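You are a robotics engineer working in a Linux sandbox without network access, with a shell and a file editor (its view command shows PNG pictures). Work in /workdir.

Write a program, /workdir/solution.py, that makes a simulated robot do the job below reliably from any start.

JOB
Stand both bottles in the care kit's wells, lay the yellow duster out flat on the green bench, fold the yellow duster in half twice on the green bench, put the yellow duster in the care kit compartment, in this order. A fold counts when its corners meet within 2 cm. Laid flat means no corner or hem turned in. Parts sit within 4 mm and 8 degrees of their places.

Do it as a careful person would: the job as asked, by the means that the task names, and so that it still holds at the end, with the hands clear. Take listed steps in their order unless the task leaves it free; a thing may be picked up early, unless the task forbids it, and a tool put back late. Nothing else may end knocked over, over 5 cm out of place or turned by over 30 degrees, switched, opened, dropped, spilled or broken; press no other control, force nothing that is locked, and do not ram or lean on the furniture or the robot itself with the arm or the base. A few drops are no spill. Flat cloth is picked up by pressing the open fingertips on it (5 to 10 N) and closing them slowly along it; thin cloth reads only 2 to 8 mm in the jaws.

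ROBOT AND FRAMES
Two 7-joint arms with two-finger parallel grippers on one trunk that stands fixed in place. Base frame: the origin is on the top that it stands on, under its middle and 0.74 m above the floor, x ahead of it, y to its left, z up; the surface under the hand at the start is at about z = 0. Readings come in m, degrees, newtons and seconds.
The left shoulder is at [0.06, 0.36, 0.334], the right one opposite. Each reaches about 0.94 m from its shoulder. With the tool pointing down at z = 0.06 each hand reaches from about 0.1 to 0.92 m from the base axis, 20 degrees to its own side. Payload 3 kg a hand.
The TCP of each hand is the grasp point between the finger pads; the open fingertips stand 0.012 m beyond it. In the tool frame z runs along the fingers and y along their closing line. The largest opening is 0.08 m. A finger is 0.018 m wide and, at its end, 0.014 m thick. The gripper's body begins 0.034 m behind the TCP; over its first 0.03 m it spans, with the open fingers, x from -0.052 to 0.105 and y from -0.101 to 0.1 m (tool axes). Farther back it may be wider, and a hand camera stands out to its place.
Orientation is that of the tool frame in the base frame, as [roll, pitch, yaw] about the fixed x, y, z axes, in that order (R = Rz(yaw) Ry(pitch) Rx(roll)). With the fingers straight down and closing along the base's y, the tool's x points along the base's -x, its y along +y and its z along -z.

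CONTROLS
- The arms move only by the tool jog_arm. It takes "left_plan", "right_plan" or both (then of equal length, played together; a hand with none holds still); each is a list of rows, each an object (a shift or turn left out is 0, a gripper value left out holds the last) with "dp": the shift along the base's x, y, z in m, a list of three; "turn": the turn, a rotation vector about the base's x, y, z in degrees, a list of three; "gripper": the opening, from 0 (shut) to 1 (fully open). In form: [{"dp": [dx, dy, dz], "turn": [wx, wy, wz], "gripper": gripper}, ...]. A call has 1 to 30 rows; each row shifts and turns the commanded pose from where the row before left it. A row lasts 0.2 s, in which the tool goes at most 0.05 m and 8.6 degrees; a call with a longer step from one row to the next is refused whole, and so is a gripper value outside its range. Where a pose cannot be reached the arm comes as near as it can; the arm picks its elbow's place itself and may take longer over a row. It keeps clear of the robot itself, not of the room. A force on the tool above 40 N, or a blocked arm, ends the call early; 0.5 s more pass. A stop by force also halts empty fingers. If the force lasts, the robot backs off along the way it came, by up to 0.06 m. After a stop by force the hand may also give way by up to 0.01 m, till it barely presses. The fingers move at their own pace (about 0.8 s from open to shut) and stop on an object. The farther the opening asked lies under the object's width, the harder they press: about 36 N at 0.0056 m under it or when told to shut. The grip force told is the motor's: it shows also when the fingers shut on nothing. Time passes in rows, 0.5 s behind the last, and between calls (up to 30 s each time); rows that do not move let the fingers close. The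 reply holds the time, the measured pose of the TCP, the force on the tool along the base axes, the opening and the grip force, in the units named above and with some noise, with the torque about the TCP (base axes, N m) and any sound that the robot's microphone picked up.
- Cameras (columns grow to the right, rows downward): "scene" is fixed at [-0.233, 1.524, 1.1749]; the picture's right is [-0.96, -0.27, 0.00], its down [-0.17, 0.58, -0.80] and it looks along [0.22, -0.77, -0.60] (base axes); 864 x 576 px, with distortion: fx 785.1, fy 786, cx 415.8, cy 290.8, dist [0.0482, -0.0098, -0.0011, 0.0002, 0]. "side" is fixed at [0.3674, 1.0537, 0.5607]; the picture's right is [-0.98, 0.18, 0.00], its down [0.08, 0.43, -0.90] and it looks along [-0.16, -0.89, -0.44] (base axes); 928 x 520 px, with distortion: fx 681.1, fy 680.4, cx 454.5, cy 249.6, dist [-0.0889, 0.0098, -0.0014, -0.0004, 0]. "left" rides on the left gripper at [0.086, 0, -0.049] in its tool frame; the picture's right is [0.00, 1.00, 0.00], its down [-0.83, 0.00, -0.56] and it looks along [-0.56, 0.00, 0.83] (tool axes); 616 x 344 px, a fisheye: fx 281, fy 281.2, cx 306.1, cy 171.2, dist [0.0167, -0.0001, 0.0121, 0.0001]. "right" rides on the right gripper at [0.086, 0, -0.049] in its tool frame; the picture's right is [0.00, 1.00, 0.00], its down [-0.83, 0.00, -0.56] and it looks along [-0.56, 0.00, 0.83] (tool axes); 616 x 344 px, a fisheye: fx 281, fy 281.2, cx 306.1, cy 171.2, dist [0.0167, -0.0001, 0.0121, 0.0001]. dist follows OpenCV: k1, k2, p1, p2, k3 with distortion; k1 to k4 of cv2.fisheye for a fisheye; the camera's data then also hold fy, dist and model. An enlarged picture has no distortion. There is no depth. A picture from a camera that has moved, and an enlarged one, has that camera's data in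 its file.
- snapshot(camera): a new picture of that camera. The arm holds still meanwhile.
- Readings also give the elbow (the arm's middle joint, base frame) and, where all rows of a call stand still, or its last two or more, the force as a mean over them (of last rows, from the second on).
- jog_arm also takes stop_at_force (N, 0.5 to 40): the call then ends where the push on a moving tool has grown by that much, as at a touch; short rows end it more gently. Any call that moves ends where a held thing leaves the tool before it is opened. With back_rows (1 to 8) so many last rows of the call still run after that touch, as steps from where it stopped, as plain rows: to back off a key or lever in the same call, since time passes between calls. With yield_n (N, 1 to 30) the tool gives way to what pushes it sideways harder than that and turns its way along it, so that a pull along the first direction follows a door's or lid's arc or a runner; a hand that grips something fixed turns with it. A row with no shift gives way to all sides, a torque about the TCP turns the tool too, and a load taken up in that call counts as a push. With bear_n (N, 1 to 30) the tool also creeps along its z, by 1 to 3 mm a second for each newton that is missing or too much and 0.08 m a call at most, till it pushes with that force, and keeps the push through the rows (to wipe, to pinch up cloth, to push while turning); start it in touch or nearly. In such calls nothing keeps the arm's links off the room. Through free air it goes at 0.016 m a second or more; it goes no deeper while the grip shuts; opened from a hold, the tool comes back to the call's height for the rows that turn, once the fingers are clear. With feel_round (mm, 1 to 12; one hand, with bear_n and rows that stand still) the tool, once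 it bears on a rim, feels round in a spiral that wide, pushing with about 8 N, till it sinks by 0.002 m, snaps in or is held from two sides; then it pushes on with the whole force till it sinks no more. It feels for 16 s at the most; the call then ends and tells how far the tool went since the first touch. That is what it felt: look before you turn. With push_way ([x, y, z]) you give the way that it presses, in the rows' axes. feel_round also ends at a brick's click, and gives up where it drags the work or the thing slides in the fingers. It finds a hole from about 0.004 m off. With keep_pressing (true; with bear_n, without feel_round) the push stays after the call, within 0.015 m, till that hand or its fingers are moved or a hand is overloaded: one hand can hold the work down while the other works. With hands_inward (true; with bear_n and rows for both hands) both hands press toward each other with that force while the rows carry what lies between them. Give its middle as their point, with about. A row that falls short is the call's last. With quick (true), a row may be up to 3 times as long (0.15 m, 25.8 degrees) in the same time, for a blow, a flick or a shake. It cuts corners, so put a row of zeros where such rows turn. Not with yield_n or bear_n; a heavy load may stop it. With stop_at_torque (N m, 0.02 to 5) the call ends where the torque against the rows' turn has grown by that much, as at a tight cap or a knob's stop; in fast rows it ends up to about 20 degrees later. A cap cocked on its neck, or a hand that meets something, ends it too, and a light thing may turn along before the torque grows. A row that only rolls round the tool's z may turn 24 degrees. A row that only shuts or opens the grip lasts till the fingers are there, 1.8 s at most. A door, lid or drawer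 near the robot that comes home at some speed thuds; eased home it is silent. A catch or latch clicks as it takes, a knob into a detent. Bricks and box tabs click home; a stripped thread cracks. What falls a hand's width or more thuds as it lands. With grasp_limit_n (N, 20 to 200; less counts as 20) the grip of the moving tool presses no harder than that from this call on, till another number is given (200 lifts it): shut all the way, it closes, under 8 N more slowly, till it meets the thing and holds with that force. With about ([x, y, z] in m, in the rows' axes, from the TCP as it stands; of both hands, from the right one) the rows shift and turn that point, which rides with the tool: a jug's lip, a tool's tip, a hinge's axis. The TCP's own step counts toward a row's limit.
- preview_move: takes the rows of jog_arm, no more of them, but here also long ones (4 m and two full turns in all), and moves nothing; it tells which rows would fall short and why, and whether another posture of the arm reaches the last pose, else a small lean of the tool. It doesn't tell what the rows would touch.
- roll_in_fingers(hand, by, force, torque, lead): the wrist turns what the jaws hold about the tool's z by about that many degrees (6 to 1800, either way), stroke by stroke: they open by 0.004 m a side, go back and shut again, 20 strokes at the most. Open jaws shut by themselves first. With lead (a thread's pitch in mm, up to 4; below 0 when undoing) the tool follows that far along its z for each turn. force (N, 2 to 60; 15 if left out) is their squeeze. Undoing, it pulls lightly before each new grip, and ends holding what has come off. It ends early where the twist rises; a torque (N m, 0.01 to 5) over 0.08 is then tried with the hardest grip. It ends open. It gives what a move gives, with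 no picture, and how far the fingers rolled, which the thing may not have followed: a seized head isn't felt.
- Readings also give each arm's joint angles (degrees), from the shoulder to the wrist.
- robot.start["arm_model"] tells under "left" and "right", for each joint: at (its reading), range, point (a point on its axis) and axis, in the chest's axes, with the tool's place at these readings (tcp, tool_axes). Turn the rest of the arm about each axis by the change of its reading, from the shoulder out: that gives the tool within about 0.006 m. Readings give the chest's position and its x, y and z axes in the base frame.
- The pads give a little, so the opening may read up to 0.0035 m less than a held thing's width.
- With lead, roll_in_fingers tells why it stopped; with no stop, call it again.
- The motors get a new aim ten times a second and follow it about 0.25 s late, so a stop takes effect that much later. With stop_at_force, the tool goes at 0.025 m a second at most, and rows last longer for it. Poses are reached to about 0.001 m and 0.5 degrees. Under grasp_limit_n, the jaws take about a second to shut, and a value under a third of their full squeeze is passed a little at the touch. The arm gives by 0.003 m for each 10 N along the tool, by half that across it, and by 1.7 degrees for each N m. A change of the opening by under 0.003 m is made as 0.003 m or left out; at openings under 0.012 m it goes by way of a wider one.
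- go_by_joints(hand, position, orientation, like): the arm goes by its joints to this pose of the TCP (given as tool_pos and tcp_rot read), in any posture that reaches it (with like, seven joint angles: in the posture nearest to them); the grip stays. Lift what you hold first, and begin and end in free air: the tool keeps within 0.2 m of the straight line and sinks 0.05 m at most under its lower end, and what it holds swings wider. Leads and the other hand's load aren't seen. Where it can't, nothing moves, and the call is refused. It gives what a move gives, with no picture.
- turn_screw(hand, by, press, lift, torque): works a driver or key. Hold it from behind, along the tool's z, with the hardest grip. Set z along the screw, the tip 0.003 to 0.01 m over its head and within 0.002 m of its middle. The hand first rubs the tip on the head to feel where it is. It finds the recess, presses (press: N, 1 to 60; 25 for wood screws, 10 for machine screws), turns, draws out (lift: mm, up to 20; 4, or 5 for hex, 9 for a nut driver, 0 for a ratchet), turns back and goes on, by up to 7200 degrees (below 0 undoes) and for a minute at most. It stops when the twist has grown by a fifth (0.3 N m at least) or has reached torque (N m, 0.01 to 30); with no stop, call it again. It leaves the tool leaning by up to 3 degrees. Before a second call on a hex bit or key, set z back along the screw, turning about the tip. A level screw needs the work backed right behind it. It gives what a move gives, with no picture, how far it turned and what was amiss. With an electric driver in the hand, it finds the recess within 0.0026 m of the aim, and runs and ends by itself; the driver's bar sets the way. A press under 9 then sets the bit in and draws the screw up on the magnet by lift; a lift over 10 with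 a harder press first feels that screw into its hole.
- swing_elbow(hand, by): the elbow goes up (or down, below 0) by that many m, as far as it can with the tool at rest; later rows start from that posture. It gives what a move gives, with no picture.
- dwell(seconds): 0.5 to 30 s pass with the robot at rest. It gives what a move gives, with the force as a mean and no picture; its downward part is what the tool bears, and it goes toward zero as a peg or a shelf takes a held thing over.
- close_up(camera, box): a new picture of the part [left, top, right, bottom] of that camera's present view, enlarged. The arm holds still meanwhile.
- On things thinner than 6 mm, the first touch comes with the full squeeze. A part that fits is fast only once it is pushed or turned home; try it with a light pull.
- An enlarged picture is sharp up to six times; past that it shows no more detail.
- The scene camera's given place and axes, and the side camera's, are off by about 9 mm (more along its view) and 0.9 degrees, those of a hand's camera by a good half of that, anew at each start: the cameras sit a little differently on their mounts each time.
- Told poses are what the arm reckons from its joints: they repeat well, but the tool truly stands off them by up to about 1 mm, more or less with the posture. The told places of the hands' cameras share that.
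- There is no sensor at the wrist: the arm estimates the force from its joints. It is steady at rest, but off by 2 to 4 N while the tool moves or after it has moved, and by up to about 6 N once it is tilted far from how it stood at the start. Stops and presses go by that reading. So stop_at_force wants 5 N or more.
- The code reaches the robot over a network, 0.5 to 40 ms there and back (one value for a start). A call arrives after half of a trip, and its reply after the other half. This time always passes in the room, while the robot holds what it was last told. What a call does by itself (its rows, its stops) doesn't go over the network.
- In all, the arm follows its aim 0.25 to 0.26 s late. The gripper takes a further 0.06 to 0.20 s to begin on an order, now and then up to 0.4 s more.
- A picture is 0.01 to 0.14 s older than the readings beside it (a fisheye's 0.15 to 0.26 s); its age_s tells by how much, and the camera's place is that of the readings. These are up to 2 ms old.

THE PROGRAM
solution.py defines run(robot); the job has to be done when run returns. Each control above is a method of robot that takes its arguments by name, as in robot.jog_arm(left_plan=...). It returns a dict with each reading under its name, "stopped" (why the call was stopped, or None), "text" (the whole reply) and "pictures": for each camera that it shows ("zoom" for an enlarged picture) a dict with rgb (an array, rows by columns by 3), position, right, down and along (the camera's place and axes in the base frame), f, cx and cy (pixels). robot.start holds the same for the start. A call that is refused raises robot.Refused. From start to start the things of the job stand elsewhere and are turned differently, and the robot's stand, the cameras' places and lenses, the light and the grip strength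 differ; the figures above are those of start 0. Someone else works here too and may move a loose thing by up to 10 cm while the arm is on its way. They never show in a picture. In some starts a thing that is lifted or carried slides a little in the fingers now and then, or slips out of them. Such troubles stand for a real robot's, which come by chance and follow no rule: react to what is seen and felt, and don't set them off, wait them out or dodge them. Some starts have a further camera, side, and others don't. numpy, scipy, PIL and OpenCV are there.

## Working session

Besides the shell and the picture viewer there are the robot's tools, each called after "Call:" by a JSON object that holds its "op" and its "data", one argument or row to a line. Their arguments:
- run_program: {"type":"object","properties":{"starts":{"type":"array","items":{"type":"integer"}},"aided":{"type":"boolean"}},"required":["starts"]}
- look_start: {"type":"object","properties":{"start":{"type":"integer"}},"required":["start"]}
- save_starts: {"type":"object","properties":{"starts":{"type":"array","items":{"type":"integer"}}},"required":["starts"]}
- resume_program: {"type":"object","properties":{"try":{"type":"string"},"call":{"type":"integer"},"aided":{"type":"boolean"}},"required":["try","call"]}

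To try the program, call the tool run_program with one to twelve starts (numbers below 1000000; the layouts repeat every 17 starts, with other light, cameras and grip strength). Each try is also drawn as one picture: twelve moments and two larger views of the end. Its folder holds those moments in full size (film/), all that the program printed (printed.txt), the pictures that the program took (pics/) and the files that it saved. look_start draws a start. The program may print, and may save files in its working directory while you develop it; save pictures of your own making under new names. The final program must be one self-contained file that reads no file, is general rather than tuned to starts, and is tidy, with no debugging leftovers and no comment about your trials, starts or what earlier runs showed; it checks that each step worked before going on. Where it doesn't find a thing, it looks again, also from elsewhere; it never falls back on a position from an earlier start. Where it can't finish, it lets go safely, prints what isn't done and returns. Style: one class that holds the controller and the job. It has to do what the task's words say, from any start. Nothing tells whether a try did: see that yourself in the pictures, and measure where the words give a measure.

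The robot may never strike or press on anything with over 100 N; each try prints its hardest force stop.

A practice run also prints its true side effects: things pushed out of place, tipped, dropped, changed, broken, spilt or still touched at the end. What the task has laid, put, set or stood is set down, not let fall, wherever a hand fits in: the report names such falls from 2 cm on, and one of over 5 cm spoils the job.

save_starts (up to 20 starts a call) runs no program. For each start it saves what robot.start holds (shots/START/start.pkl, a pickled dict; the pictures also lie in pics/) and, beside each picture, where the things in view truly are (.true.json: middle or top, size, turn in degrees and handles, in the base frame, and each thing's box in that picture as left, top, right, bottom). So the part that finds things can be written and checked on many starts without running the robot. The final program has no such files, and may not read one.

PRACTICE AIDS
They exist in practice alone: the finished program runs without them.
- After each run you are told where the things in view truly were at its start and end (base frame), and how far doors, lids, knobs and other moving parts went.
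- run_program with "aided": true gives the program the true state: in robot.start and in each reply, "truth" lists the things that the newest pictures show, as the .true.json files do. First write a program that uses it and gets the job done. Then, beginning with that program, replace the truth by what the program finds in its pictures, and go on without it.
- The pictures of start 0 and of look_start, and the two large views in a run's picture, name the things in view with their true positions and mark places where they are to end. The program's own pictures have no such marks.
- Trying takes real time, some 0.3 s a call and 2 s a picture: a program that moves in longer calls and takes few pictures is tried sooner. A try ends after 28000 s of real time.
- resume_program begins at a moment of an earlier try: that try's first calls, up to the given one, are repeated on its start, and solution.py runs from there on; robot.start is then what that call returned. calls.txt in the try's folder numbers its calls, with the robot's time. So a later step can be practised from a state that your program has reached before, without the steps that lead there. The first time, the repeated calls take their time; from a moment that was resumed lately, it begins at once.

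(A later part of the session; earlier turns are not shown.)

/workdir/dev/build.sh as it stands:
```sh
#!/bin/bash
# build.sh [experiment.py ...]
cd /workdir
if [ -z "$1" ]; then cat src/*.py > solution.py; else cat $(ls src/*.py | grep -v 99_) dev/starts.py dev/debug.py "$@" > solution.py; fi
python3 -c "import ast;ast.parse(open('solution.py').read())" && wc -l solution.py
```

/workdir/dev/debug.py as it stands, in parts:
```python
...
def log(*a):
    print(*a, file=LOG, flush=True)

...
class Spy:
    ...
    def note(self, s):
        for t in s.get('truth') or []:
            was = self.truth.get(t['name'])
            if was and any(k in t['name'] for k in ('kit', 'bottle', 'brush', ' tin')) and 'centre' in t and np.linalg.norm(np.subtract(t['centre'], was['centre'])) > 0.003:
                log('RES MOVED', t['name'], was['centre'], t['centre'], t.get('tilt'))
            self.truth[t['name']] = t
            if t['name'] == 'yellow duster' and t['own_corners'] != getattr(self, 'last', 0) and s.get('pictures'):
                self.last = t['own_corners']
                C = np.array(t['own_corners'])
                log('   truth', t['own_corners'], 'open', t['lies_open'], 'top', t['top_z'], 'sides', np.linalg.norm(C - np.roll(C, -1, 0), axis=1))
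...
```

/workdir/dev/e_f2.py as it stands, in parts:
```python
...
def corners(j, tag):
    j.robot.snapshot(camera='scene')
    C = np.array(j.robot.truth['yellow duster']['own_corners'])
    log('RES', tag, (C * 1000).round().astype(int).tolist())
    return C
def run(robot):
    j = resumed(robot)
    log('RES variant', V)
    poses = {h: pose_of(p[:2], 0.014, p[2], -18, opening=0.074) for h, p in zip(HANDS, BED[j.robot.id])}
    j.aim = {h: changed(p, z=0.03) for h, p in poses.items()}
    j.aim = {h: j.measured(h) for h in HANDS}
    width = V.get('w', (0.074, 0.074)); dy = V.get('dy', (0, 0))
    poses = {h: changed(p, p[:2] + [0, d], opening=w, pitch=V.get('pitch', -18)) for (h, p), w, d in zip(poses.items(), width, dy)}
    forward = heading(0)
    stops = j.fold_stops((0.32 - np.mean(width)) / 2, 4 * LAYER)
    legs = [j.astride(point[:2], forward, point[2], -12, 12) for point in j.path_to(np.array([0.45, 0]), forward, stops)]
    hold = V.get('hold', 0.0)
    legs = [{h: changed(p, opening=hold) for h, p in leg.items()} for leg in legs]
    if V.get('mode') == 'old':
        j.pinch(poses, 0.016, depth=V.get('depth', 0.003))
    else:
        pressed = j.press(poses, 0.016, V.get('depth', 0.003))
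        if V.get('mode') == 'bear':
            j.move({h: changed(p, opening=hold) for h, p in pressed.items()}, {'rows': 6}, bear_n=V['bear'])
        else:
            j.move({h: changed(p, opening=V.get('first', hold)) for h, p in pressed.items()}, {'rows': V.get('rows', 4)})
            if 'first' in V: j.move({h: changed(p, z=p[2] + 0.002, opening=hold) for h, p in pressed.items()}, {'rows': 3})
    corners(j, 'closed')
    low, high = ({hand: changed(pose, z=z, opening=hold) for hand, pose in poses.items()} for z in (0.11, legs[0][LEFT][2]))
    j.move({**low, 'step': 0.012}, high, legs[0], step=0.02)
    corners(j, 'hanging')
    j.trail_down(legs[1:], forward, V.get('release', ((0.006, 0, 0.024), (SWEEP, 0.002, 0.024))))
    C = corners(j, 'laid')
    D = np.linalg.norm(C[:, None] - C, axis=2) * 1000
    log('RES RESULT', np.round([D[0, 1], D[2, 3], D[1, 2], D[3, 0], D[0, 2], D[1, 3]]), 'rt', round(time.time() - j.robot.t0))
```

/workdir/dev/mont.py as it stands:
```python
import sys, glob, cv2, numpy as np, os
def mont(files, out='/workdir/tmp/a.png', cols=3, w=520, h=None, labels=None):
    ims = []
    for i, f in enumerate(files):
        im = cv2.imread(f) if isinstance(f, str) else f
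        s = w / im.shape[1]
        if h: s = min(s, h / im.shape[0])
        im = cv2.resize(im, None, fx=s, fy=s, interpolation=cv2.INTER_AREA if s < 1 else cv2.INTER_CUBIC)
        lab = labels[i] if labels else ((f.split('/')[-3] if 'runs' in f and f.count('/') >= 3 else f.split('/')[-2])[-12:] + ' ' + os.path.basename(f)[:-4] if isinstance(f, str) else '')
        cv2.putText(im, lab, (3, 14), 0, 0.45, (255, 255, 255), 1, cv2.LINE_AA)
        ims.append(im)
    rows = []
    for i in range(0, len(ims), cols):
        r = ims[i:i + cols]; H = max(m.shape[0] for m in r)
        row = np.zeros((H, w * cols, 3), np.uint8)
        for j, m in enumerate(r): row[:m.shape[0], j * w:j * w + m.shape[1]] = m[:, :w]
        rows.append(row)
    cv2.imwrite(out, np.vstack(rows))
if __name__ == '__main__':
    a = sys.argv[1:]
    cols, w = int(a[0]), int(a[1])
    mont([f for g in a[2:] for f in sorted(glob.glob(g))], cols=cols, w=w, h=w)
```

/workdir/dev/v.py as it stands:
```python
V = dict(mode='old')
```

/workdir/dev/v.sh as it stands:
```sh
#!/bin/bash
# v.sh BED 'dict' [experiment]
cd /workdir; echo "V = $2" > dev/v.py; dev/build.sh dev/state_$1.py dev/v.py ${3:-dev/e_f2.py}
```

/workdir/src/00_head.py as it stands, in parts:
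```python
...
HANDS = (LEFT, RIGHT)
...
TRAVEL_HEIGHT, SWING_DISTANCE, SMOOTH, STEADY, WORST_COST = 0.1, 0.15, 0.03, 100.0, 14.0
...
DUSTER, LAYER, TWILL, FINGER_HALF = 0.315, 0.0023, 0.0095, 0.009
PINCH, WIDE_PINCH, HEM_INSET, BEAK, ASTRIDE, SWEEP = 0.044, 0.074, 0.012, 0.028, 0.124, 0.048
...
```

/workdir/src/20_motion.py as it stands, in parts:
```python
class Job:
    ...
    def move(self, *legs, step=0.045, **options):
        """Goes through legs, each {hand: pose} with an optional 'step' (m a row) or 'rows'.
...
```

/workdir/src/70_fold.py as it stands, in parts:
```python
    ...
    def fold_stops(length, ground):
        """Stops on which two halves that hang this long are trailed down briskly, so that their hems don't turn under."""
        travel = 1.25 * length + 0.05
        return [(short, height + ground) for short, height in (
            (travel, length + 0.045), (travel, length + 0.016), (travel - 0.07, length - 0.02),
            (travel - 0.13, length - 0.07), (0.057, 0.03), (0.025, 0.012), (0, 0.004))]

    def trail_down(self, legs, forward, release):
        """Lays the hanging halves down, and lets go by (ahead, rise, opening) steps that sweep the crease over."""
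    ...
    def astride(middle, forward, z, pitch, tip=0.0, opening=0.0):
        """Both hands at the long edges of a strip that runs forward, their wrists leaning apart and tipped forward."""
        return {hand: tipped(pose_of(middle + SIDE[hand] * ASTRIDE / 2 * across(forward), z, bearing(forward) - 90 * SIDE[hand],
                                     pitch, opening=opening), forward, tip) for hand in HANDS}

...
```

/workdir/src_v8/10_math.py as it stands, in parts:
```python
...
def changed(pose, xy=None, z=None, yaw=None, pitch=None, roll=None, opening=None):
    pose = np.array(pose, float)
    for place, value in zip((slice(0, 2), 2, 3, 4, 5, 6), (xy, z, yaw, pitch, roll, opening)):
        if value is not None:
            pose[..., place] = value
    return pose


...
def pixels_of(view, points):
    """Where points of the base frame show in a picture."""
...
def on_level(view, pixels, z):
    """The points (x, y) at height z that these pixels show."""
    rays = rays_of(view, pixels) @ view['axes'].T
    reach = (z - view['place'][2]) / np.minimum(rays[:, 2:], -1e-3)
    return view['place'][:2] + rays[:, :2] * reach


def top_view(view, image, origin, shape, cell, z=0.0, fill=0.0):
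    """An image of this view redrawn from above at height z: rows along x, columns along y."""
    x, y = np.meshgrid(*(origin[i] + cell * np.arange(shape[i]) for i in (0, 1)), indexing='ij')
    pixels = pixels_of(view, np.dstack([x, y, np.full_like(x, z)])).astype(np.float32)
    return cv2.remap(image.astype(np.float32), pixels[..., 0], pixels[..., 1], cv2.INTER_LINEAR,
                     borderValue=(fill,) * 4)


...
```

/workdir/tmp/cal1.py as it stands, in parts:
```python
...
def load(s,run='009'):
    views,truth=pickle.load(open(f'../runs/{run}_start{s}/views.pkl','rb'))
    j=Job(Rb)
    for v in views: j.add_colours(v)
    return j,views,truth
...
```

```bash
cd /workdir; python3 - <<'EOF'
s=open('dev/e_f2.py').read()
s=s.replace("""    stops = j.fold_stops((0.32 - np.mean(width)) / 2, 4 * LAYER)
    legs = [j.astride(point[:2], forward, point[2], -12, 12)""","""    stops = j.fold_stops((0.32 - np.mean(width)) / 2, 4 * LAYER)
    if 'tail' in V: stops = stops[:4] + [(a, b + 4 * LAYER) for a, b in V['tail']]
    legs = [j.astride(point[:2], forward, point[2], -12, V.get('tip', 12))""")
s=s.replace("""    j.trail_down(legs[1:], forward, V.get('release', ((0.006, 0, 0.024), (SWEEP, 0.002, 0.024))))
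""","""    legs = legs[1:]
    j.move({**legs[0], 'step': 0.02}, {'rows': 3}, *legs[1:-1], step=V.get('speed', 0.1), quick=True)
    j.move(legs[-1], {'rows': 1}, step=0.02)
    corners(j, 'landed')
    peek(j, 'a')
    opened = [{hand: changed(pose, pose[:2] + forward * ahead, pose[2] + rise, opening=opening)
               for hand, pose in legs[-1].items()} for ahead, rise, opening in V.get('release', ((0.006, 0, 0.024), (SWEEP, 0.002, 0.024)))]
    j.move(*opened[:-1], {'rows': 2})
    corners(j, 'opened')
    j.move({**opened[-1], 'step': V.get('sweep', 0.01)})
    j.move({hand: changed(pose, z=TRAVEL_HEIGHT) for hand, pose in opened[-1].items()})
    peek(j, 'b')
""")
s=s.replace("def run(robot):","""def peek(j, tag):
    cam = 'side'
    p = j.robot.snapshot(camera=cam)['pictures'][cam]
    d = np.array([0.41, 0.05, 0.02]) - p['position']
    u, v = (p['f'] * d @ p['right'] / (d @ p['along']) + p['cx'], p['f'] * d @ p['down'] / (d @ p['along']) + p['cy'])
    z = j.robot.close_up(camera=cam, box=[int(u - 80), int(v - 55), int(u + 80), int(v + 40)])['pictures']['zoom']['rgb']
    cv2.imwrite(f'peek_{tag}.jpg', z[..., ::-1])
def run(robot):""")
open('dev/e_f2.py','w').write(s)
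import pickle
print(pickle.load(open('shots/212/start.pkl','rb'))['pictures'].keys())
EOF
cat > dev/last.sh <<'EOF'
#!/bin/bash
cd /workdir; for d in $(ls -d runs/* | tail -${1:-1}); do echo $d; grep -h 'RES\|Trace\|Error' $d/log.txt $d/printed.txt | cut -c1-200; done
EOF
chmod +x dev/last.sh; dev/v.sh 212 "dict()"
```

```text
dict_keys(['scene', 'right', 'left', 'side'])
1940 solution.py
```

Call:
{"op": "resume_program", "data": {
  "try": "076_start212",
  "call": 186,
  "aided": true
}}

```text
start 212: the program ran to its end; ended at 366 s after 20 calls; force stops 0; side effects: none; picture: runs/079_start212/film.png
truly, at the start (base frame, m): wooden care kit middle [0.303, -0.425, 0.015], turned 30.0 degrees; white polish bottle middle [0.646, -0.447, 0.057], turned -132.0 degrees; yellow oil bottle middle [0.576, -0.248, 0.049], turned 68.0 degrees; yellow duster middle [0.407, 0.247, 0.021], its own corners [[0.348, 0.268, 0.004], [0.374, 0.178, 0.001], [0.377, 0.252, 0.054], [0.409, 0.375, 0.013]], 18% lying open; green bench top [0.338, -0.09, 0.0], turned 90.0 degrees; care kit compartment top [0.275, -0.441, 0.005], turned 30.0 degrees; hand brush middle [0.67, -0.11, 0.039], turned -86.0 degrees; small enamel tin middle [0.675, 0.3, 0.036], turned -120.0 degrees
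truly, at the end (base frame, m): wooden care kit middle [0.303, -0.425, 0.015], turned 30.0 degrees; white polish bottle middle [0.367, -0.335, 0.062], turned 18.0 degrees; yellow oil bottle middle [0.413, -0.418, 0.054], turned 68.0 degrees; yellow duster middle [0.395, -0.013, 0.005], its own corners [[0.308, -0.088, 0.001], [0.325, -0.078, 0.001], [0.334, -0.082, 0.001], [0.328, -0.084, 0.007]], 27% lying open; green bench top [0.338, -0.09, 0.0], turned 90.0 degrees; care kit compartment top [0.275, -0.441, 0.005], turned 30.0 degrees; hand brush middle [0.67, -0.11, 0.039], turned -86.0 degrees; small enamel tin middle [0.675, 0.3, 0.036], turned -120.0 degrees; wood stain tin middle [0.66, 0.41, 0.059], turned -80.0 degrees
```

```bash
cd /workdir; dev/last.sh; d=$(ls -d runs/* | tail -1); grep '^  #' $d/log.txt | cut -c1-190 | head -12; python3 dev/mont.py 2 700 $d/peek_*.jpg
```

```text
runs/079_start212
RES variant {}
RES closed [[274, -48, 1], [529, -53, 1], [529, -53, 6], [283, -51, 3]]
RES hanging [[230, -84, 37], [240, -79, 47], [245, -82, 54], [236, -67, 60]]
RES landed [[308, -89, 1], [325, -78, 1], [334, -82, 1], [328, -84, 7]]
RES opened [[308, -88, 1], [325, -78, 1], [334, -82, 1], [328, -84, 7]]
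RES laid [[308, -88, 1], [325, -78, 1], [334, -82, 1], [328, -84, 7]]
RES RESULT [20.  9. 10. 21. 27.  9.] rt 132
  #1 jog_arm rt=1 t=341.7 | l1 [0.4066, 0.0906, 0.0304] F=[2.0, -2.2, -1.6] o=0.0736 g=0.1 | r1 [0.4057, -0.0349, 0.029] F=[0.9, 0.7, 1.2] o=0.074 g=0.1
  #2 jog_arm rt=9 t=343.8 | l7 [0.4065, 0.0907, 0.0164] F=[0.8, -0.8, -1.8] o=0.0736 g=0.0
  #3 jog_arm rt=18 t=345.9 | r7 [0.4062, -0.0345, 0.0174] F=[0.5, 1.3, 2.1] o=0.074 g=0.1
  #4 jog_arm rt=21 t=346.6 | l1 [0.4065, 0.0899, 0.016] F=[0.3, -2.1, 9.6] o=0.0736 g=0.0 | r1 [0.4051, -0.0345, 0.0171] F=[2.5, 0.3, 7.3] o=0.074 g=0.1
  #5 jog_arm rt=54 t=352.9 | l5 [0.4061, 0.0897, 0.0163] F=[2.5, -2.1, 0.3] o=0.0036 g=34.9 | r5 [0.4051, -0.034, 0.0167] F=[0.6, 0.4, 8.1] o=0.0048 g=8.8
  #6 snapshot rt=56 t=None
  #7 jog_arm rt=79 t=357.9 | l22 [0.2465, 0.0623, 0.1885] F=[1.5, -3.8, -2.8] o=0.0036 g=35.2 | r22 [0.2458, -0.062, 0.1881] F=[2.2, 2.7, 0.4] o=0.0048 g=8.8
  #8 snapshot rt=81 t=None
  #9 jog_arm rt=98 t=360.9 | l9 [0.426, 0.0614, 0.0324] F=[1.1, -2.8, -1.4] o=0.0036 g=34.6 | r9 [0.4247, -0.062, 0.0324] F=[0.3, 2.1, 0.4] o=0.0048 g=8.4
  #10 jog_arm rt=105 t=362.1 | l3 [0.4496, 0.062, 0.0248] F=[0.5, -3.0, -1.8] o=0.0036 g=35.3 | r3 [0.45, -0.0621, 0.025] F=[-0.2, 1.5, 1.5] o=0.0048 g=9.7
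  #11 snapshot rt=107 t=None
  #12 snapshot rt=109 t=None
```

View /workdir/tmp/a.png

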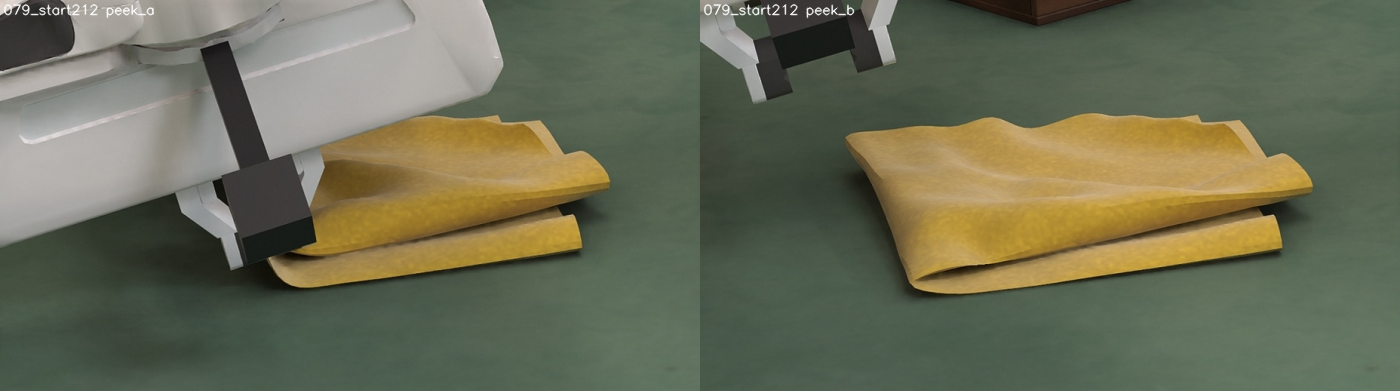

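```bash
cd /workdir; sed -i "s/^    peek(j, 'a')//; s/^    corners(j, 'opened')//" dev/e_f2.py; dev/v.sh 212 "dict(hold=0.0075)"
```

```text
1940 solution.py
```

Call:
{"op": "resume_program", "data": {
  "try": "076_start212",
  "call": 186,
  "aided": true
}}

```text
start 212: the program ran to its end; ended at 367 s after 18 calls; force stops 0; side effects: none; picture: runs/080_start212/film.png
truly, at the start (base frame, m): wooden care kit middle [0.303, -0.425, 0.015], turned 30.0 degrees; white polish bottle middle [0.646, -0.447, 0.057], turned -132.0 degrees; yellow oil bottle middle [0.576, -0.248, 0.049], turned 68.0 degrees; yellow duster middle [0.407, 0.247, 0.021], its own corners [[0.348, 0.268, 0.004], [0.374, 0.178, 0.001], [0.377, 0.252, 0.054], [0.409, 0.375, 0.013]], 18% lying open; green bench top [0.338, -0.09, 0.0], turned 90.0 degrees; care kit compartment top [0.275, -0.441, 0.005], turned 30.0 degrees; hand brush middle [0.67, -0.11, 0.039], turned -86.0 degrees; small enamel tin middle [0.675, 0.3, 0.036], turned -120.0 degrees
truly, at the end (base frame, m): wooden care kit middle [0.303, -0.425, 0.015], turned 30.0 degrees; white polish bottle middle [0.367, -0.335, 0.062], turned 18.0 degrees; yellow oil bottle middle [0.413, -0.418, 0.054], turned 68.0 degrees; yellow duster middle [0.399, -0.015, 0.008], its own corners [[0.323, -0.097, 0.001], [0.328, -0.073, 0.001], [0.335, -0.08, 0.002], [0.338, -0.099, 0.002]], 26% lying open; green bench top [0.338, -0.09, 0.0], turned 90.0 degrees; care kit compartment top [0.275, -0.441, 0.005], turned 30.0 degrees; hand brush middle [0.67, -0.11, 0.039], turned -86.0 degrees; small enamel tin middle [0.675, 0.3, 0.036], turned -120.0 degrees; wood stain tin middle [0.66, 0.41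, 0.059], turned -80.0 degrees
```

```bash
cd /workdir; dev/v.sh 212 "dict(hold=0.0095, dy=(0, 0.003))"
```

```text
1940 solution.py
```

Call:
{"op": "resume_program", "data": {
  "try": "076_start212",
  "call": 186,
  "aided": true
}}

```text
start 212: the program ran to its end; ended at 368 s after 18 calls; force stops 0; side effects: none; picture: runs/081_start212/film.png
truly, at the start (base frame, m): wooden care kit middle [0.303, -0.425, 0.015], turned 30.0 degrees; white polish bottle middle [0.646, -0.447, 0.057], turned -132.0 degrees; yellow oil bottle middle [0.576, -0.248, 0.049], turned 68.0 degrees; yellow duster middle [0.407, 0.247, 0.021], its own corners [[0.348, 0.268, 0.004], [0.374, 0.178, 0.001], [0.377, 0.252, 0.054], [0.409, 0.375, 0.013]], 18% lying open; green bench top [0.338, -0.09, 0.0], turned 90.0 degrees; care kit compartment top [0.275, -0.441, 0.005], turned 30.0 degrees; hand brush middle [0.67, -0.11, 0.039], turned -86.0 degrees; small enamel tin middle [0.675, 0.3, 0.036], turned -120.0 degrees
truly, at the end (base frame, m): wooden care kit middle [0.303, -0.425, 0.015], turned 30.0 degrees; white polish bottle middle [0.367, -0.335, 0.062], turned 18.0 degrees; yellow oil bottle middle [0.413, -0.418, 0.054], turned 68.0 degrees; yellow duster middle [0.431, 0.051, 0.007], its own corners [[0.306, -0.003, 0.001], [0.52, -0.02, 0.001], [0.517, -0.02, 0.006], [0.318, -0.007, 0.003]], 32% lying open; green bench top [0.338, -0.09, 0.0], turned 90.0 degrees; care kit compartment top [0.275, -0.441, 0.005], turned 30.0 degrees; hand brush middle [0.67, -0.11, 0.039], turned -86.0 degrees; small enamel tin middle [0.675, 0.3, 0.036], turned -120.0 degrees; wood stain tin middle [0.66, 0.41, 0.059], turned -80.0 degrees
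```

```bash
cd /workdir; dev/last.sh 2; for d in $(ls -d runs/* | tail -2); do grep '^  #[579] ' $d/log.txt | cut -c1-190; done
```

```text
runs/080_start212
RES variant {'hold': 0.0075}
RES closed [[278, -50, 1], [529, -53, 1], [529, -53, 6], [286, -53, 3]]
RES hanging [[211, -100, 54], [234, -82, 47], [238, -84, 54], [210, -103, 70]]
RES landed [[322, -97, 1], [327, -74, 1], [335, -81, 2], [334, -99, 2]]
RES laid [[323, -97, 1], [328, -73, 1], [335, -80, 2], [338, -99, 2]]
RES RESULT [25. 19. 10. 15. 21. 28.] rt 112
runs/081_start212
RES variant {'hold': 0.0095, 'dy': (0, 0.003)}
RES closed [[272, -49, 1], [532, -52, 1], [532, -53, 6], [279, -51, 3]]
RES hanging [[281, -14, 1], [517, -14, 1], [514, -15, 6], [294, -18, 3]]
RES landed [[297, -8, 1], [518, -15, 1], [515, -15, 6], [309, -11, 3]]
RES laid [[306, -3, 1], [520, -20, 1], [517, -20, 6], [318, -7, 3]]
RES RESULT [215. 199.   6.  13. 212. 202.] rt 96
  #5 jog_arm rt=31 t=349.5 | l5 [0.4064, 0.0898, 0.0159] F=[2.4, -0.3, 4.2] o=0.008 g=0.0 | r5 [0.4049, -0.0342, 0.0169] F=[1.4, 1.2, 7.3] o=0.008 g=4.5
  #7 jog_arm rt=38 t=350.4 | l22 [0.4059, 0.0901, 0.0344] F=[1.5, -1.3, -3.1] o=0.0068 g=0.1 | r22 [0.4038, -0.0342, 0.0348] F=[1.9, 0.8, -1.6] o=0.0068 g=0.5
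  #9 snapshot rt=63 t=None
  #5 jog_arm rt=40 t=350.5 | l5 [0.4073, 0.0895, 0.0159] F=[2.0, -0.4, 5.7] o=0.0128 g=0.0 | r5 [0.4054, -0.0306, 0.0175] F=[1.2, -0.4, 8.9] o=0.0112 g=12.2
  #7 jog_arm rt=49 t=351.7 | l22 [0.4064, 0.0903, 0.0319] F=[0.7, -1.6, -1.8] o=0.0076 g=0.7 | r22 [0.4047, -0.0314, 0.0322] F=[1.2, 1.0, -1.4] o=0.0072 g=0.0
  #9 snapshot rt=66 t=None
```

```bash
cd /workdir; cat > tmp/f2d.py <<'EOF'
import glob,pickle,re,numpy as np,sys
np.set_printoptions(precision=0,suppress=True,linewidth=200)
for d in sorted(sum((glob.glob(g) for g in sys.argv[1:]),[])):
    n=None
    for l in open(d+'/log.txt'):
        if l.startswith('RES note') and l.split()[3]=='fold2': n=int(l.split()[2])
        if l.startswith('RES pinch') and n:
            A=np.array(pickle.load(open(f'{d}/n{n:02d}.pkl','rb'))['truth']['own_corners'])
            P=[np.array([float(x) for x in m.split(',')]) for m in re.findall(r'array\(\[(.*?)\]\)',l)]
            mid=A.mean(0)[:2]; p=min(P,key=lambda p:np.linalg.norm(p[:2]-mid))
            print(d[-12:],n,'corners rel. open-side pinch',[((a-[p[0],p[1],0])*1000).round().astype(int).tolist() for a in A[np.argsort(A[:,0])]])
            n=None
EOF
python3 tmp/f2d.py 'runs/076*'; cat src/50_duster.py
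```

```text
076_start204 16 corners rel. open-side pinch [[-153, 20, 2], [-149, 21, 10], [165, 21, 3], [165, 20, 1]]
076_start205 8 corners rel. open-side pinch [[-159, 1, 1], [-154, -19, 1], [156, -22, 3], [165, -15, 1]]
076_start205 20 corners rel. open-side pinch [[-158, 8, 1], [-154, -10, 3], [158, -31, 1], [163, -32, 3]]
076_start206 18 corners rel. open-side pinch [[-160, -14, 3], [-146, -19, 2], [154, -22, 1], [166, -6, 1]]
076_start207 13 corners rel. open-side pinch [[-156, -20, 1], [-150, -23, 1], [161, -17, 1], [164, -20, 5]]
076_start212 8 corners rel. open-side pinch [[-157, -17, 1], [-149, -21, 3], [159, -18, 1], [159, -19, 6]]
076_start213 13 corners rel. open-side pinch [[-156, 14, 1], [-151, 18, 2], [161, 30, 1], [163, 31, 3]]
076_start218 30 corners rel. open-side pinch [[-157, -13, 1], [-154, -14, 6], [161, -23, 1], [162, -23, 3]]
076_start219 20 corners rel. open-side pinch [[-153, -17, 1], [-149, -21, 9], [163, -21, 3], [163, -20, 1]]
076_start220 30 corners rel. open-side pinch [[-156, -16, 1], [-151, -19, 10], [161, -17, 1], [163, -18, 3]]

    # ------------------------------------------------------------------ seeing the duster

    def see_duster(self):
        """The duster's outline as seen from above; looks again, also from elsewhere, if it isn't seen whole."""
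        targets = [self.duster_place, self.duster_place, (0.38, 0.3), (0.38, -0.1), self.kit[:2], (0.3, 0.1)]
        for attempt in range(8):
            target = np.array(targets[attempt % len(targets)])
            hand = LEFT if target[1] > -0.08 else RIGHT
            view = self.look_at(hand, raised(target, 0.0), 0.46 + 0.03 * min(attempt, 2), 0, 310 + 16 * min(attempt, 2))
            mask = self.cloth_mask(view, 0.001)
            if not mask.any():
                continue
            outline = max(cv2.findContours(mask, cv2.RETR_EXTERNAL, cv2.CHAIN_APPROX_NONE)[0], key=len)
            outline = MAP_ORIGIN + 0.001 * outline[:, 0, ::-1]
            self.duster_place = middle = (outline.min(axis=0) + outline.max(axis=0)) / 2
            beyond = outline + 0.006 * (outline - middle) / np.linalg.norm(outline - middle, axis=1, keepdims=True)
            if sampled(view, view['smooth'], raised(beyond, 0.0))[:, 3].min() > 0.5:
                self.map_bench([view])
                return self.described(view, outline)
            targets.insert(attempt + 1, middle)
        raise Trouble('the duster is not to be seen')

    def described(self, view, outline):
        """The duster's measures, from its outline and from the shading within it.

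        Its frame is the least rectangle around it; its quad follows the edges near each corner of that.
        """
        area = cv2.contourArea(outline.astype(np.float32), True)
        outline = outline if area > 0 else outline[::-1]
        outline = np.mean([np.roll(outline, shift, axis=0) for shift in (-1, 0, 1)], axis=0)
        length = np.cumsum(np.linalg.norm(outline - np.roll(outline, 1, axis=0), axis=1))
        steps = np.arange(0, length[-1], 0.002)
        outline = np.column_stack([np.interp(steps, length, column, period=length[-1]) for column in outline.T])
        colours = view['smooth'][..., :3]
        shading = np.linalg.norm(blurred(colours, 0.5) - blurred(colours, 2.5), axis=2)
        view['shading'] = (shading / np.linalg.norm(colours, axis=2).clip(0.05)).astype(np.float32)
        frame = cv2.boxPoints(cv2.minAreaRect(outline.astype(np.float32))).astype(float)
        frame = frame if cv2.contourArea(frame.astype(np.float32), True) > 0 else frame[::-1]
        size = np.sort(np.linalg.norm(frame[:2] - frame[1:3], axis=1))
        quad = np.zeros((4, 2))
        for index, point in enumerate(frame):
            sides = unit(frame[[index - 1, index - 3]] - point)
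            local = (outline - point) @ sides.T
            bands = [local[(np.abs(local[:, 1 - axis] - 0.035) < 0.02) & (local[:, axis] < 0.04), axis] for axis in (0, 1)]
            quad[index] = point + np.array([np.median(band) if len(band) else 0.04 for band in bands]) @ sides
        edges = np.roll(quad, -1, axis=0) - quad
        depth = np.min([(outline - start) @ across(unit(edge)) for start, edge in zip(quad, edges)], axis=0)
        u, v = np.meshgrid(*[np.linspace(0.025, 0.975, 200)] * 2, indexing='ij')
        points = np.dstack([(1 - u) * (1 - v), u * (1 - v), u * v, (1 - u) * v]) @ quad
        light = sampled(view, np.log(colours[..., :2].mean(axis=2) + 0.02), raised(points, 0.002))
        return dict(view=view, outline=outline, area=abs(area) / DUSTER ** 2, fill=abs(area) / size.prod(), frame=frame,
                    size=size, middle=frame.mean(axis=0), quad=quad, sides=np.linalg.norm(edges, axis=1),
                    missing=np.linalg.norm(outline[:, None] - quad, axis=2).min(axis=0), waviness=np.abs(depth).max(),
                    relief=np.abs(blurred(light, 1.5) - blurred(light, 9)).max(), corners=self.corners_of(view, outline))

    @staticmethod
    def corners_of(view, outline):
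        """The convex corners of an outline, which runs anticlockwise with points 2 mm apart.

        A corner's merit, and that of its hems, is the log odds of its being the duster's own rather than a fold:
        a fold is rounded, and so is shaded differently from the cloth beside it.
        """
        count = len(outline)
        before, after = (np.roll(outline, shift, axis=0) - outline for shift in (8, -8))
        angles = (np.degrees(np.arctan2(*before.T[::-1]) - np.arctan2(*after.T[::-1]))) % 360
        inward = unit(np.roll(outline, -3, axis=0) - np.roll(outline, 3, axis=0))[:, None, ::-1] * [-1, 1]
        bands = sampled(view, np.log(view['smooth'][..., :2].clip(0.02)).mean(axis=2),
                        raised(outline[:, None] + inward * np.array([[2, 3, 4, 12, 15, 18]]).T / 1000, 0.002))
        rounding = np.abs(bands[:, :3].mean(axis=1) - bands[:, 3:].mean(axis=1))
        corners = []
        for index in np.flatnonzero((angles < 135) & (angles <= np.min(
                [np.roll(angles, shift) for shift in range(-7, 8)], axis=0))):
            lines, runs, shades = [], [], []
            for way in (1, -1):
                points = outline[(index + way * np.arange(3, count // 2)) % count]
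                run = 8
                while run < min(len(points), 160):
                    off = (points[:run] - points[0]) @ across(unit(points[run] - points[0]))
                    bend = unit(points[run] - points[run - 5]) @ unit(points[run - 5] - points[max(run - 25, 0)])
                    if np.abs(off).max() > 0.002 + 0.00008 * run or bend < 0.8:
                        break
                    run += 1
                near = points[:int(np.clip(run - 3, 6, 25))]
                direction = np.linalg.svd(near - near.mean(axis=0))[2][0]
                lines.append((near.mean(axis=0), direction * np.sign(direction @ (near[-1] - near[0]))))
                runs.append(points[max(run - 3, 0)])
                shades.append([rounding[(index + way * np.arange(6, end)) % count].mean() for end in (22, run)])
            (first, along), (second, back) = lines
            angle = (bearing(back) - bearing(along)) % 360
            point = outline[index]
            if 30 < angle < 150:
                point = first + along * ((second - first) @ across(back)) / (along @ across(back))
            blunt = np.linalg.norm(outline - point, axis=1).min()
            near, whole = np.transpose(shades)
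            corners.append(dict(tip=outline[index], point=point if blunt < 0.012 else outline[index],
                                merit=-0.9 * np.log(near.sum() + 0.003) - 0.04 * abs(angle - 90) - 1.5,
                                hems=-0.55 * np.log(whole + 0.003) - 200 * blunt - 0.7, sides=(along, back), ends=runs,
                                runs=np.linalg.norm(np.array(runs) - point, axis=1)))
        return corners

    @staticmethod
    def shading_at(duster, points):
        return sampled(duster['view'], duster['view']['shading'], raised(points, 0.002))

    @staticmethod
    def curling_corners(duster):
        """The two corners on the diagonal that crosses the twill's ribs, which are the ones that curl."""
        count, cell, view = 320, 0.0005, duster['view']
        weave = top_view(view, np.log(view['rgb'][..., :2].mean(axis=2) + 4), duster['middle'] - count * cell / 2,
                         (count, count), cell, 0.002)
        power = np.abs(np.fft.fft2((weave - blurred(weave, 8)) * np.outer(*[np.hanning(count)] * 2))) ** 2
        waves = grid(*[np.fft.fftfreq(count, cell)] * 2)
        ribs = np.abs(np.linalg.norm(waves, axis=1) * TWILL - 1) < 0.2
        return max((duster['quad'][first::2] for first in (0, 1)), key=lambda pair: power.ravel()[
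            ribs & (np.abs(unit(waves) @ unit(pair[1] - pair[0])) > 0.98)].max())
```

```bash
cd /workdir; python3 - <<'EOF'
s=open('dev/e_f2.py').read()
s=s.replace("""    log('RES', tag, (C""","""    if tag in ('closed', 'hanging'):
        for h in HANDS:
            z = j.robot.close_up(camera=h, box=[236, 90, 376, 270])['pictures']['zoom']['rgb']
            cv2.imwrite(f'peek_{tag}_{h}.jpg', z[..., ::-1])
    log('RES', tag, (C""")
s=s.replace("    peek(j, 'b')\n","").replace("    corners(j, 'landed')\n","")
open('dev/e_f2.py','w').write(s)
EOF
dev/v.sh 212 "dict()"
```

```text
1942 solution.py
```

Call:
{"op": "resume_program", "data": {
  "try": "076_start212",
  "call": 186,
  "aided": true
}}

```text
start 212: the program ran to its end; ended at 366 s after 18 calls; force stops 0; side effects: none; picture: runs/082_start212/film.png
truly, at the start (base frame, m): wooden care kit middle [0.303, -0.425, 0.015], turned 30.0 degrees; white polish bottle middle [0.646, -0.447, 0.057], turned -132.0 degrees; yellow oil bottle middle [0.576, -0.248, 0.049], turned 68.0 degrees; yellow duster middle [0.407, 0.247, 0.021], its own corners [[0.348, 0.268, 0.004], [0.374, 0.178, 0.001], [0.377, 0.252, 0.054], [0.409, 0.375, 0.013]], 18% lying open; green bench top [0.338, -0.09, 0.0], turned 90.0 degrees; care kit compartment top [0.275, -0.441, 0.005], turned 30.0 degrees; hand brush middle [0.67, -0.11, 0.039], turned -86.0 degrees; small enamel tin middle [0.675, 0.3, 0.036], turned -120.0 degrees
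truly, at the end (base frame, m): wooden care kit middle [0.303, -0.425, 0.015], turned 30.0 degrees; white polish bottle middle [0.367, -0.335, 0.062], turned 18.0 degrees; yellow oil bottle middle [0.413, -0.418, 0.054], turned 68.0 degrees; yellow duster middle [0.401, -0.009, 0.005], its own corners [[0.328, -0.089, 0.004], [0.326, -0.078, 0.001], [0.34, -0.084, 0.001], [0.335, -0.089, 0.006]], 25% lying open; green bench top [0.338, -0.09, 0.0], turned 90.0 degrees; hand brush middle [0.67, -0.11, 0.039], turned -86.0 degrees; small enamel tin middle [0.675, 0.3, 0.036], turned -120.0 degrees; wood stain tin middle [0.66, 0.41, 0.059], turned -80.0 degrees
```

```bash
cd /workdir; dev/last.sh; d=$(ls -d runs/* | tail -1); grep '^  #5 ' $d/log.txt | cut -c1-190; python3 dev/mont.py 4 400 $d/peek_*.jpg
```

```text
runs/082_start212
RES variant {}
RES closed [[278, -50, 1], [529, -53, 1], [529, -53, 6], [285, -53, 3]]
RES hanging [[225, -88, 55], [237, -79, 48], [240, -84, 58], [217, -90, 67]]
RES laid [[328, -89, 4], [326, -78, 1], [340, -84, 1], [335, -89, 6]]
RES RESULT [12.  9. 15.  7. 13. 15.] rt 134
  #5 jog_arm rt=56 t=352.9 | l5 [0.407, 0.0894, 0.016] F=[2.8, -1.9, 5.6] o=0.0036 g=34.9 | r5 [0.405, -0.034, 0.017] F=[2.1, 0.2, 7.5] o=0.006 g=7.4
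```

View /workdir/tmp/a.png

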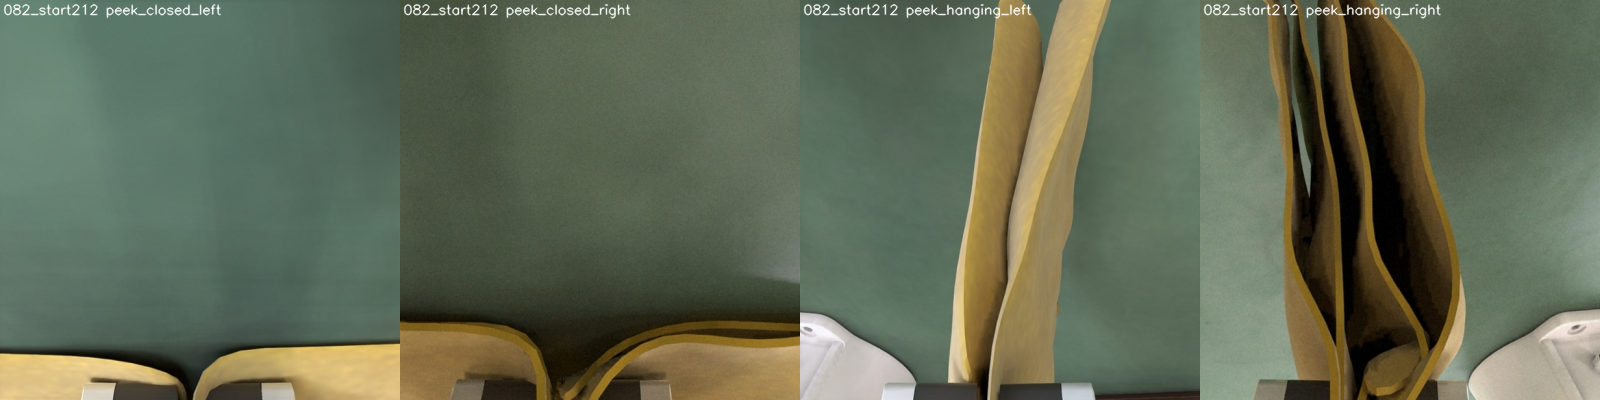

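```bash
cd /workdir; cat tmp/off.py; ls runs/07[3-6]*/c*F2.pkl | wc -l; ls runs/07[3-6]*/c*F1?.pkl | wc -l; grep -n "def " src/30_seeing.py src/10_math.py | cut -c1-150; sed -n '/def look_at/,/def [a-k]/p' src/30_seeing.py | head -70
```

```text
import sys,os,pickle,glob,time,numpy as np,cv2
os.chdir('/workdir/tmp'); sys.path[:0]=['/workdir','/workdir/dev']
import solution; from solution import *
from fake import Fake
from mont import mont
def loadn(f):
    d=pickle.load(open(f,'rb')); sid=int(f.split('start')[1].split('/')[0])
    st=pickle.load(open(f'/workdir/shots/{sid if sid<20 else 0}/start.pkl','rb'))
    j=Job(Spy(Fake(st))); j.trailing=None
    j.kit,j.bottles,j.walls,j.room,j.camera_error,j.bench_colour=d['kit'],d['bottles'],d['walls'],d['room'].astype(np.float32),d['err'],d['bench']
    j.robot.truth['yellow duster']=d['truth']
    v=d['view']; j.add_colours(v); v['smooth'][v['hidden'],3]=0
    m=j.cloth_mask(v,0.001); o=max(cv2.findContours(m,cv2.RETR_EXTERNAL,cv2.CHAIN_APPROX_NONE)[0],key=len); o=MAP_ORIGIN+0.001*o[:,0,::-1]
    j.duster=j.described(v,o)
    j.aim={h:j.resting(h) for h in HANDS}
    for h in HANDS:
        j.robot.r.s[h+'_tool_pos']=j.aim[h][:3].tolist(); j.robot.r.s[h+'_tcp_rot']=rotation_of(j.aim[h]).as_euler('xyz',degrees=True).tolist()
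    j.raise_elbows=lambda:None; j.duster_place=j.duster['middle']
    return j,j.duster,d
26
26
src/30_seeing.py:4:    def picture(self, hand, target=None, width=360):
src/30_seeing.py:24:    def placed(view, error):
src/30_seeing.py:30:    def add_colours(self, view):
src/30_seeing.py:47:    def hide_fingers(self, view):
src/30_seeing.py:60:    def calibrate(self, views):
src/30_seeing.py:89:        def misfit(scaled):
src/30_seeing.py:101:    def kit_outline(self, cell):
src/30_seeing.py:106:    def map_bench(self, views):
src/30_seeing.py:124:    def map_overhangs(self, views):
src/30_seeing.py:130:    def cloth_mask(self, view, cell):
src/30_seeing.py:147:    def find_kit(self, views):
src/30_seeing.py:182:    def follow_kit(self, views):
src/30_seeing.py:192:    def fit_kit(views, start, step):
src/30_seeing.py:206:        def score(candidates, gap):
src/30_seeing.py:216:    def bottle_likeness(view, bottle, places, floor):
src/30_seeing.py:222:        def mean_of(image, radius, z, angles):
src/30_seeing.py:236:    def find_bottle(self, views, name, near=None, floor=0.0):
src/30_seeing.py:256:    def fit_bottle(views, bottle, start, floor):
src/30_seeing.py:275:        def score(candidates, gap):
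src/30_seeing.py:281:    def survey(self):
src/30_seeing.py:299:    def look_at(self, hand, target, distance=0.3, yaw=None, width=300):
src/30_seeing.py:312:    def check_kit(self):
src/10_math.py:3:def unit(vectors):
src/10_math.py:7:def dot(one, other):
src/10_math.py:11:def angle_between(one, other):
src/10_math.py:15:def heading(degrees):
src/10_math.py:19:def bearing(vector):
src/10_math.py:23:def across(vector):
src/10_math.py:27:def wrapped(degrees, period=360.0):
src/10_math.py:31:def turned(vectors, degrees):
src/10_math.py:37:def raised(points, z):
src/10_math.py:43:def grid(*axes):
src/10_math.py:47:def pose_of(xy, z, yaw=0.0, pitch=0.0, roll=0.0, opening=FULL_OPENING):
src/10_math.py:51:def changed(pose, xy=None, z=None, yaw=None, pitch=None, roll=None, opening=None):
src/10_math.py:59:def shut(legs):
src/10_math.py:63:def rotation_of(pose):
src/10_math.py:69:def oriented(pose, rotation):
src/10_math.py:78:def tipped(pose, toward, degrees):
src/10_math.py:83:def drawn_back(pose, distance):
src/10_math.py:90:def shoulder_of(hand):
src/10_math.py:94:def enclosing_balls(hand, places, axes, openings, wrist, elbow):
src/10_math.py:104:def arm_balls(hand, poses):
src/10_math.py:129:def ball_gap(one, other):
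src/10_math.py:135:def rays_of(view, pixels):
src/10_math.py:145:def pixels_of(view, points):
src/10_math.py:156:def on_level(view, pixels, z):
src/10_math.py:163:def top_view(view, image, origin, shape, cell, z=0.0, fill=0.0):
src/10_math.py:171:def disc(radius):
src/10_math.py:175:def blurred(image, sigma):
src/10_math.py:179:def peak_of(scores):
src/10_math.py:188:def sampled(view, image, points):
src/10_math.py:197:def edge_strength(view, points, normals, gap):
src/10_math.py:204:def climbed(score, start, steps, reach=3):
    def look_at(self, hand, target, distance=0.3, yaw=None, width=300):
        """Takes a picture of a point from about that far, from a pose that is free and close by."""
        options = grid(np.arange(-180, 181, 15), [5, 15, 26, 36, 46], [-20, 0, 20], [distance, distance * 1.12])
        poses = np.column_stack([np.zeros((len(options), 3)), options[:, :3], np.full(len(options), FULL_OPENING)])
        sight = np.array([-np.sin(np.radians(28)), 0, np.cos(np.radians(28))])
        poses[:, :3] = target - rotation_of(poses).apply(CAMERA_MOUNT + options[:, 3:] * sight)
        aside = {OTHER[hand]: self.resting(OTHER[hand])}
        cost = (np.abs(poses[:, 3] - (self.aim[hand][3] if yaw is None else yaw)) / (90 if yaw is None else 30)
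                + np.hypot(poses[:, 4] - 26, poses[:, 5]) / 20 + options[:, 3] / distance
                + 300 * np.maximum(0.012 - self.pair_margins({hand: poses, **aside}), 0))
        self.travel({hand: poses[np.argmin(cost)]})
        return self.picture(hand, target, width)

    def check_kit(self):
```

```bash
cd /workdir; cat > tmp/cu.py <<'EOF'
import sys; from off import *
out=[]
for i,f in enumerate(sorted(sum((glob.glob(g) for g in sys.argv[2:]),[]))):
    d=pickle.load(open(f,'rb')); v=d['view']; C=np.array(d['truth']['own_corners'])
    h=float(sys.argv[1]); c=np.asarray(d['point'])[:2] if 'F1' in f else C[:,:2].mean(0); cell=2*h/400
    im=np.clip(top_view(v,v['rgb'],c-h,(400,400),cell,0.004),0,255).astype(np.uint8)[...,::-1].copy()
    P=on_level(v,pixels_of(v,C),0.004)
    for k,p in enumerate(P): cv2.circle(im,tuple(int(round(t)) for t in ((p[:2]-c+h)/cell)[::-1]),2,(0,0,255),-1,cv2.LINE_AA)
    D=np.linalg.norm(C[:,None]-C,axis=2)*1000
    lab=f"{f.split('start')[1][:7]} "+(f"{max(D[0,1],D[1,2],D[2,3],D[3,0]):.0f}/{D.max():.0f}" if 'F2' in f else f"{np.sort(D[np.argmin(np.linalg.norm(C[:,:2]-c,axis=1))])[1]:.0f}")
    cv2.putText(im,lab,(3,20),0,0.7,(255,255,255),2,cv2.LINE_AA); out.append(im)
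while len(out)%5: out.append(out[0]*0)
cv2.imwrite('a.png',np.vstack([np.hstack(out[i:i+5]) for i in range(0,len(out),5)]))
EOF
cd tmp; python3 cu.py 0.05 '../runs/07[456]*/c*F2.pkl'; sed -n 4,58p ../src/30_seeing.py
```

```text
    def picture(self, hand, target=None, width=360):
        """An enlarged view, so many pixels of the hand's camera wide, around a point if one is given."""
        camera = self.robot.start['pictures'][hand]
        size = np.array(camera['rgb'].shape[1::-1])
        middle = size * [0.5, 0.39]
        if target is not None:
            pose = self.measured(hand)
            rotation = rotation_of(pose)
            middle = pixels_of(dict(camera, place=pose[:3] + rotation.apply(CAMERA_MOUNT),
                                    axes=rotation.apply(CAMERA_AXES).T), target)
        middle = np.clip(middle, [width / 2, 40], size - [width / 2, 40])
        half = np.minimum(width / 2, np.minimum(middle, size - middle))
        box = [int(value) for value in (*(middle - half), *(middle + half))]
        view = self.robot.close_up(camera=hand, box=box)['pictures']['zoom']
        view = self.placed(dict(view, hand=hand), self.camera_error[hand])
        self.add_colours(view)
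        self.hide_fingers(view)
        return view

    @staticmethod
    def placed(view, error):
        """The view with its camera's place and axes corrected by the mounting error."""
        axes = np.array([view['right'], view['down'], view['along']], float).T
        return dict(view, place=np.array(view['position']) + axes @ error[:3],
                    axes=axes @ Rotation.from_rotvec(error[3:]).as_matrix())

    def add_colours(self, view):
        """Adds log redness, blueness and brightness, each measured against the green bench."""
        red, green, blue = np.moveaxis(np.log(blurred(view['rgb'], 0.8) + 4), 2, 0)
        colours = np.dstack([red - green, blue - green, green])
        lit = colours[::3, ::3].reshape(-1, 3)
        lit = lit[(lit[:, 2] > np.log(35)) & (lit[:, 1] < 0.05)]
        known = self.bench_colour.get(view['hand'])
        limit = np.percentile(lit[:, 0], 5) + 0.12 if known is None else known[0] + 0.12
        bench = lit[lit[:, 0] < limit]
        if known is None or len(bench) > 3000:
            self.bench_colour[view['hand']] = np.median(bench, axis=0)
        view['red'], view['blue'], view['light'] = np.moveaxis(colours - self.bench_colour[view['hand']], 2, 0)
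        view['bench'] = (view['red'] < 0.14) & (np.abs(view['blue']) < 0.17) & (view['light'] > -1.2)
        view['yellow'] = (view['blue'] < -0.33) & (view['red'] > 0.15)
        smooth = blurred(view['rgb'], 0.8) / np.exp(self.bench_colour[view['hand']][2])
        view['smooth'] = np.dstack([smooth, np.ones(smooth.shape[:2])]).astype(np.float32)

    def hide_fingers(self, view):
        """Marks the part of a view that the hand's own fingers may cover."""
        pose = self.measured(view['hand'])
        half = self.state[view['hand'] + '_opening'] / 2
        hidden = np.zeros(view['bench'].shape, np.uint8)
        for side in (-1, 1):
            corners = grid([-0.012, 0.012], side * (half + np.array([-0.002, 0.018])), [-0.04, 0.014])
            corners[:, 1] += side * 0.012 * (corners[:, 2] < 0) * (np.abs(corners[:, 1]) > half + 0.01)
            pixels = pixels_of(view, pose[:3] + rotation_of(pose).apply(corners))
            cv2.fillConvexPoly(hidden, cv2.convexHull(np.clip(pixels, -5000, 5000).astype(np.int32)), 1)
        view['hidden'] = hidden > 0
        view['smooth'][view['hidden'], 3] = 0
```

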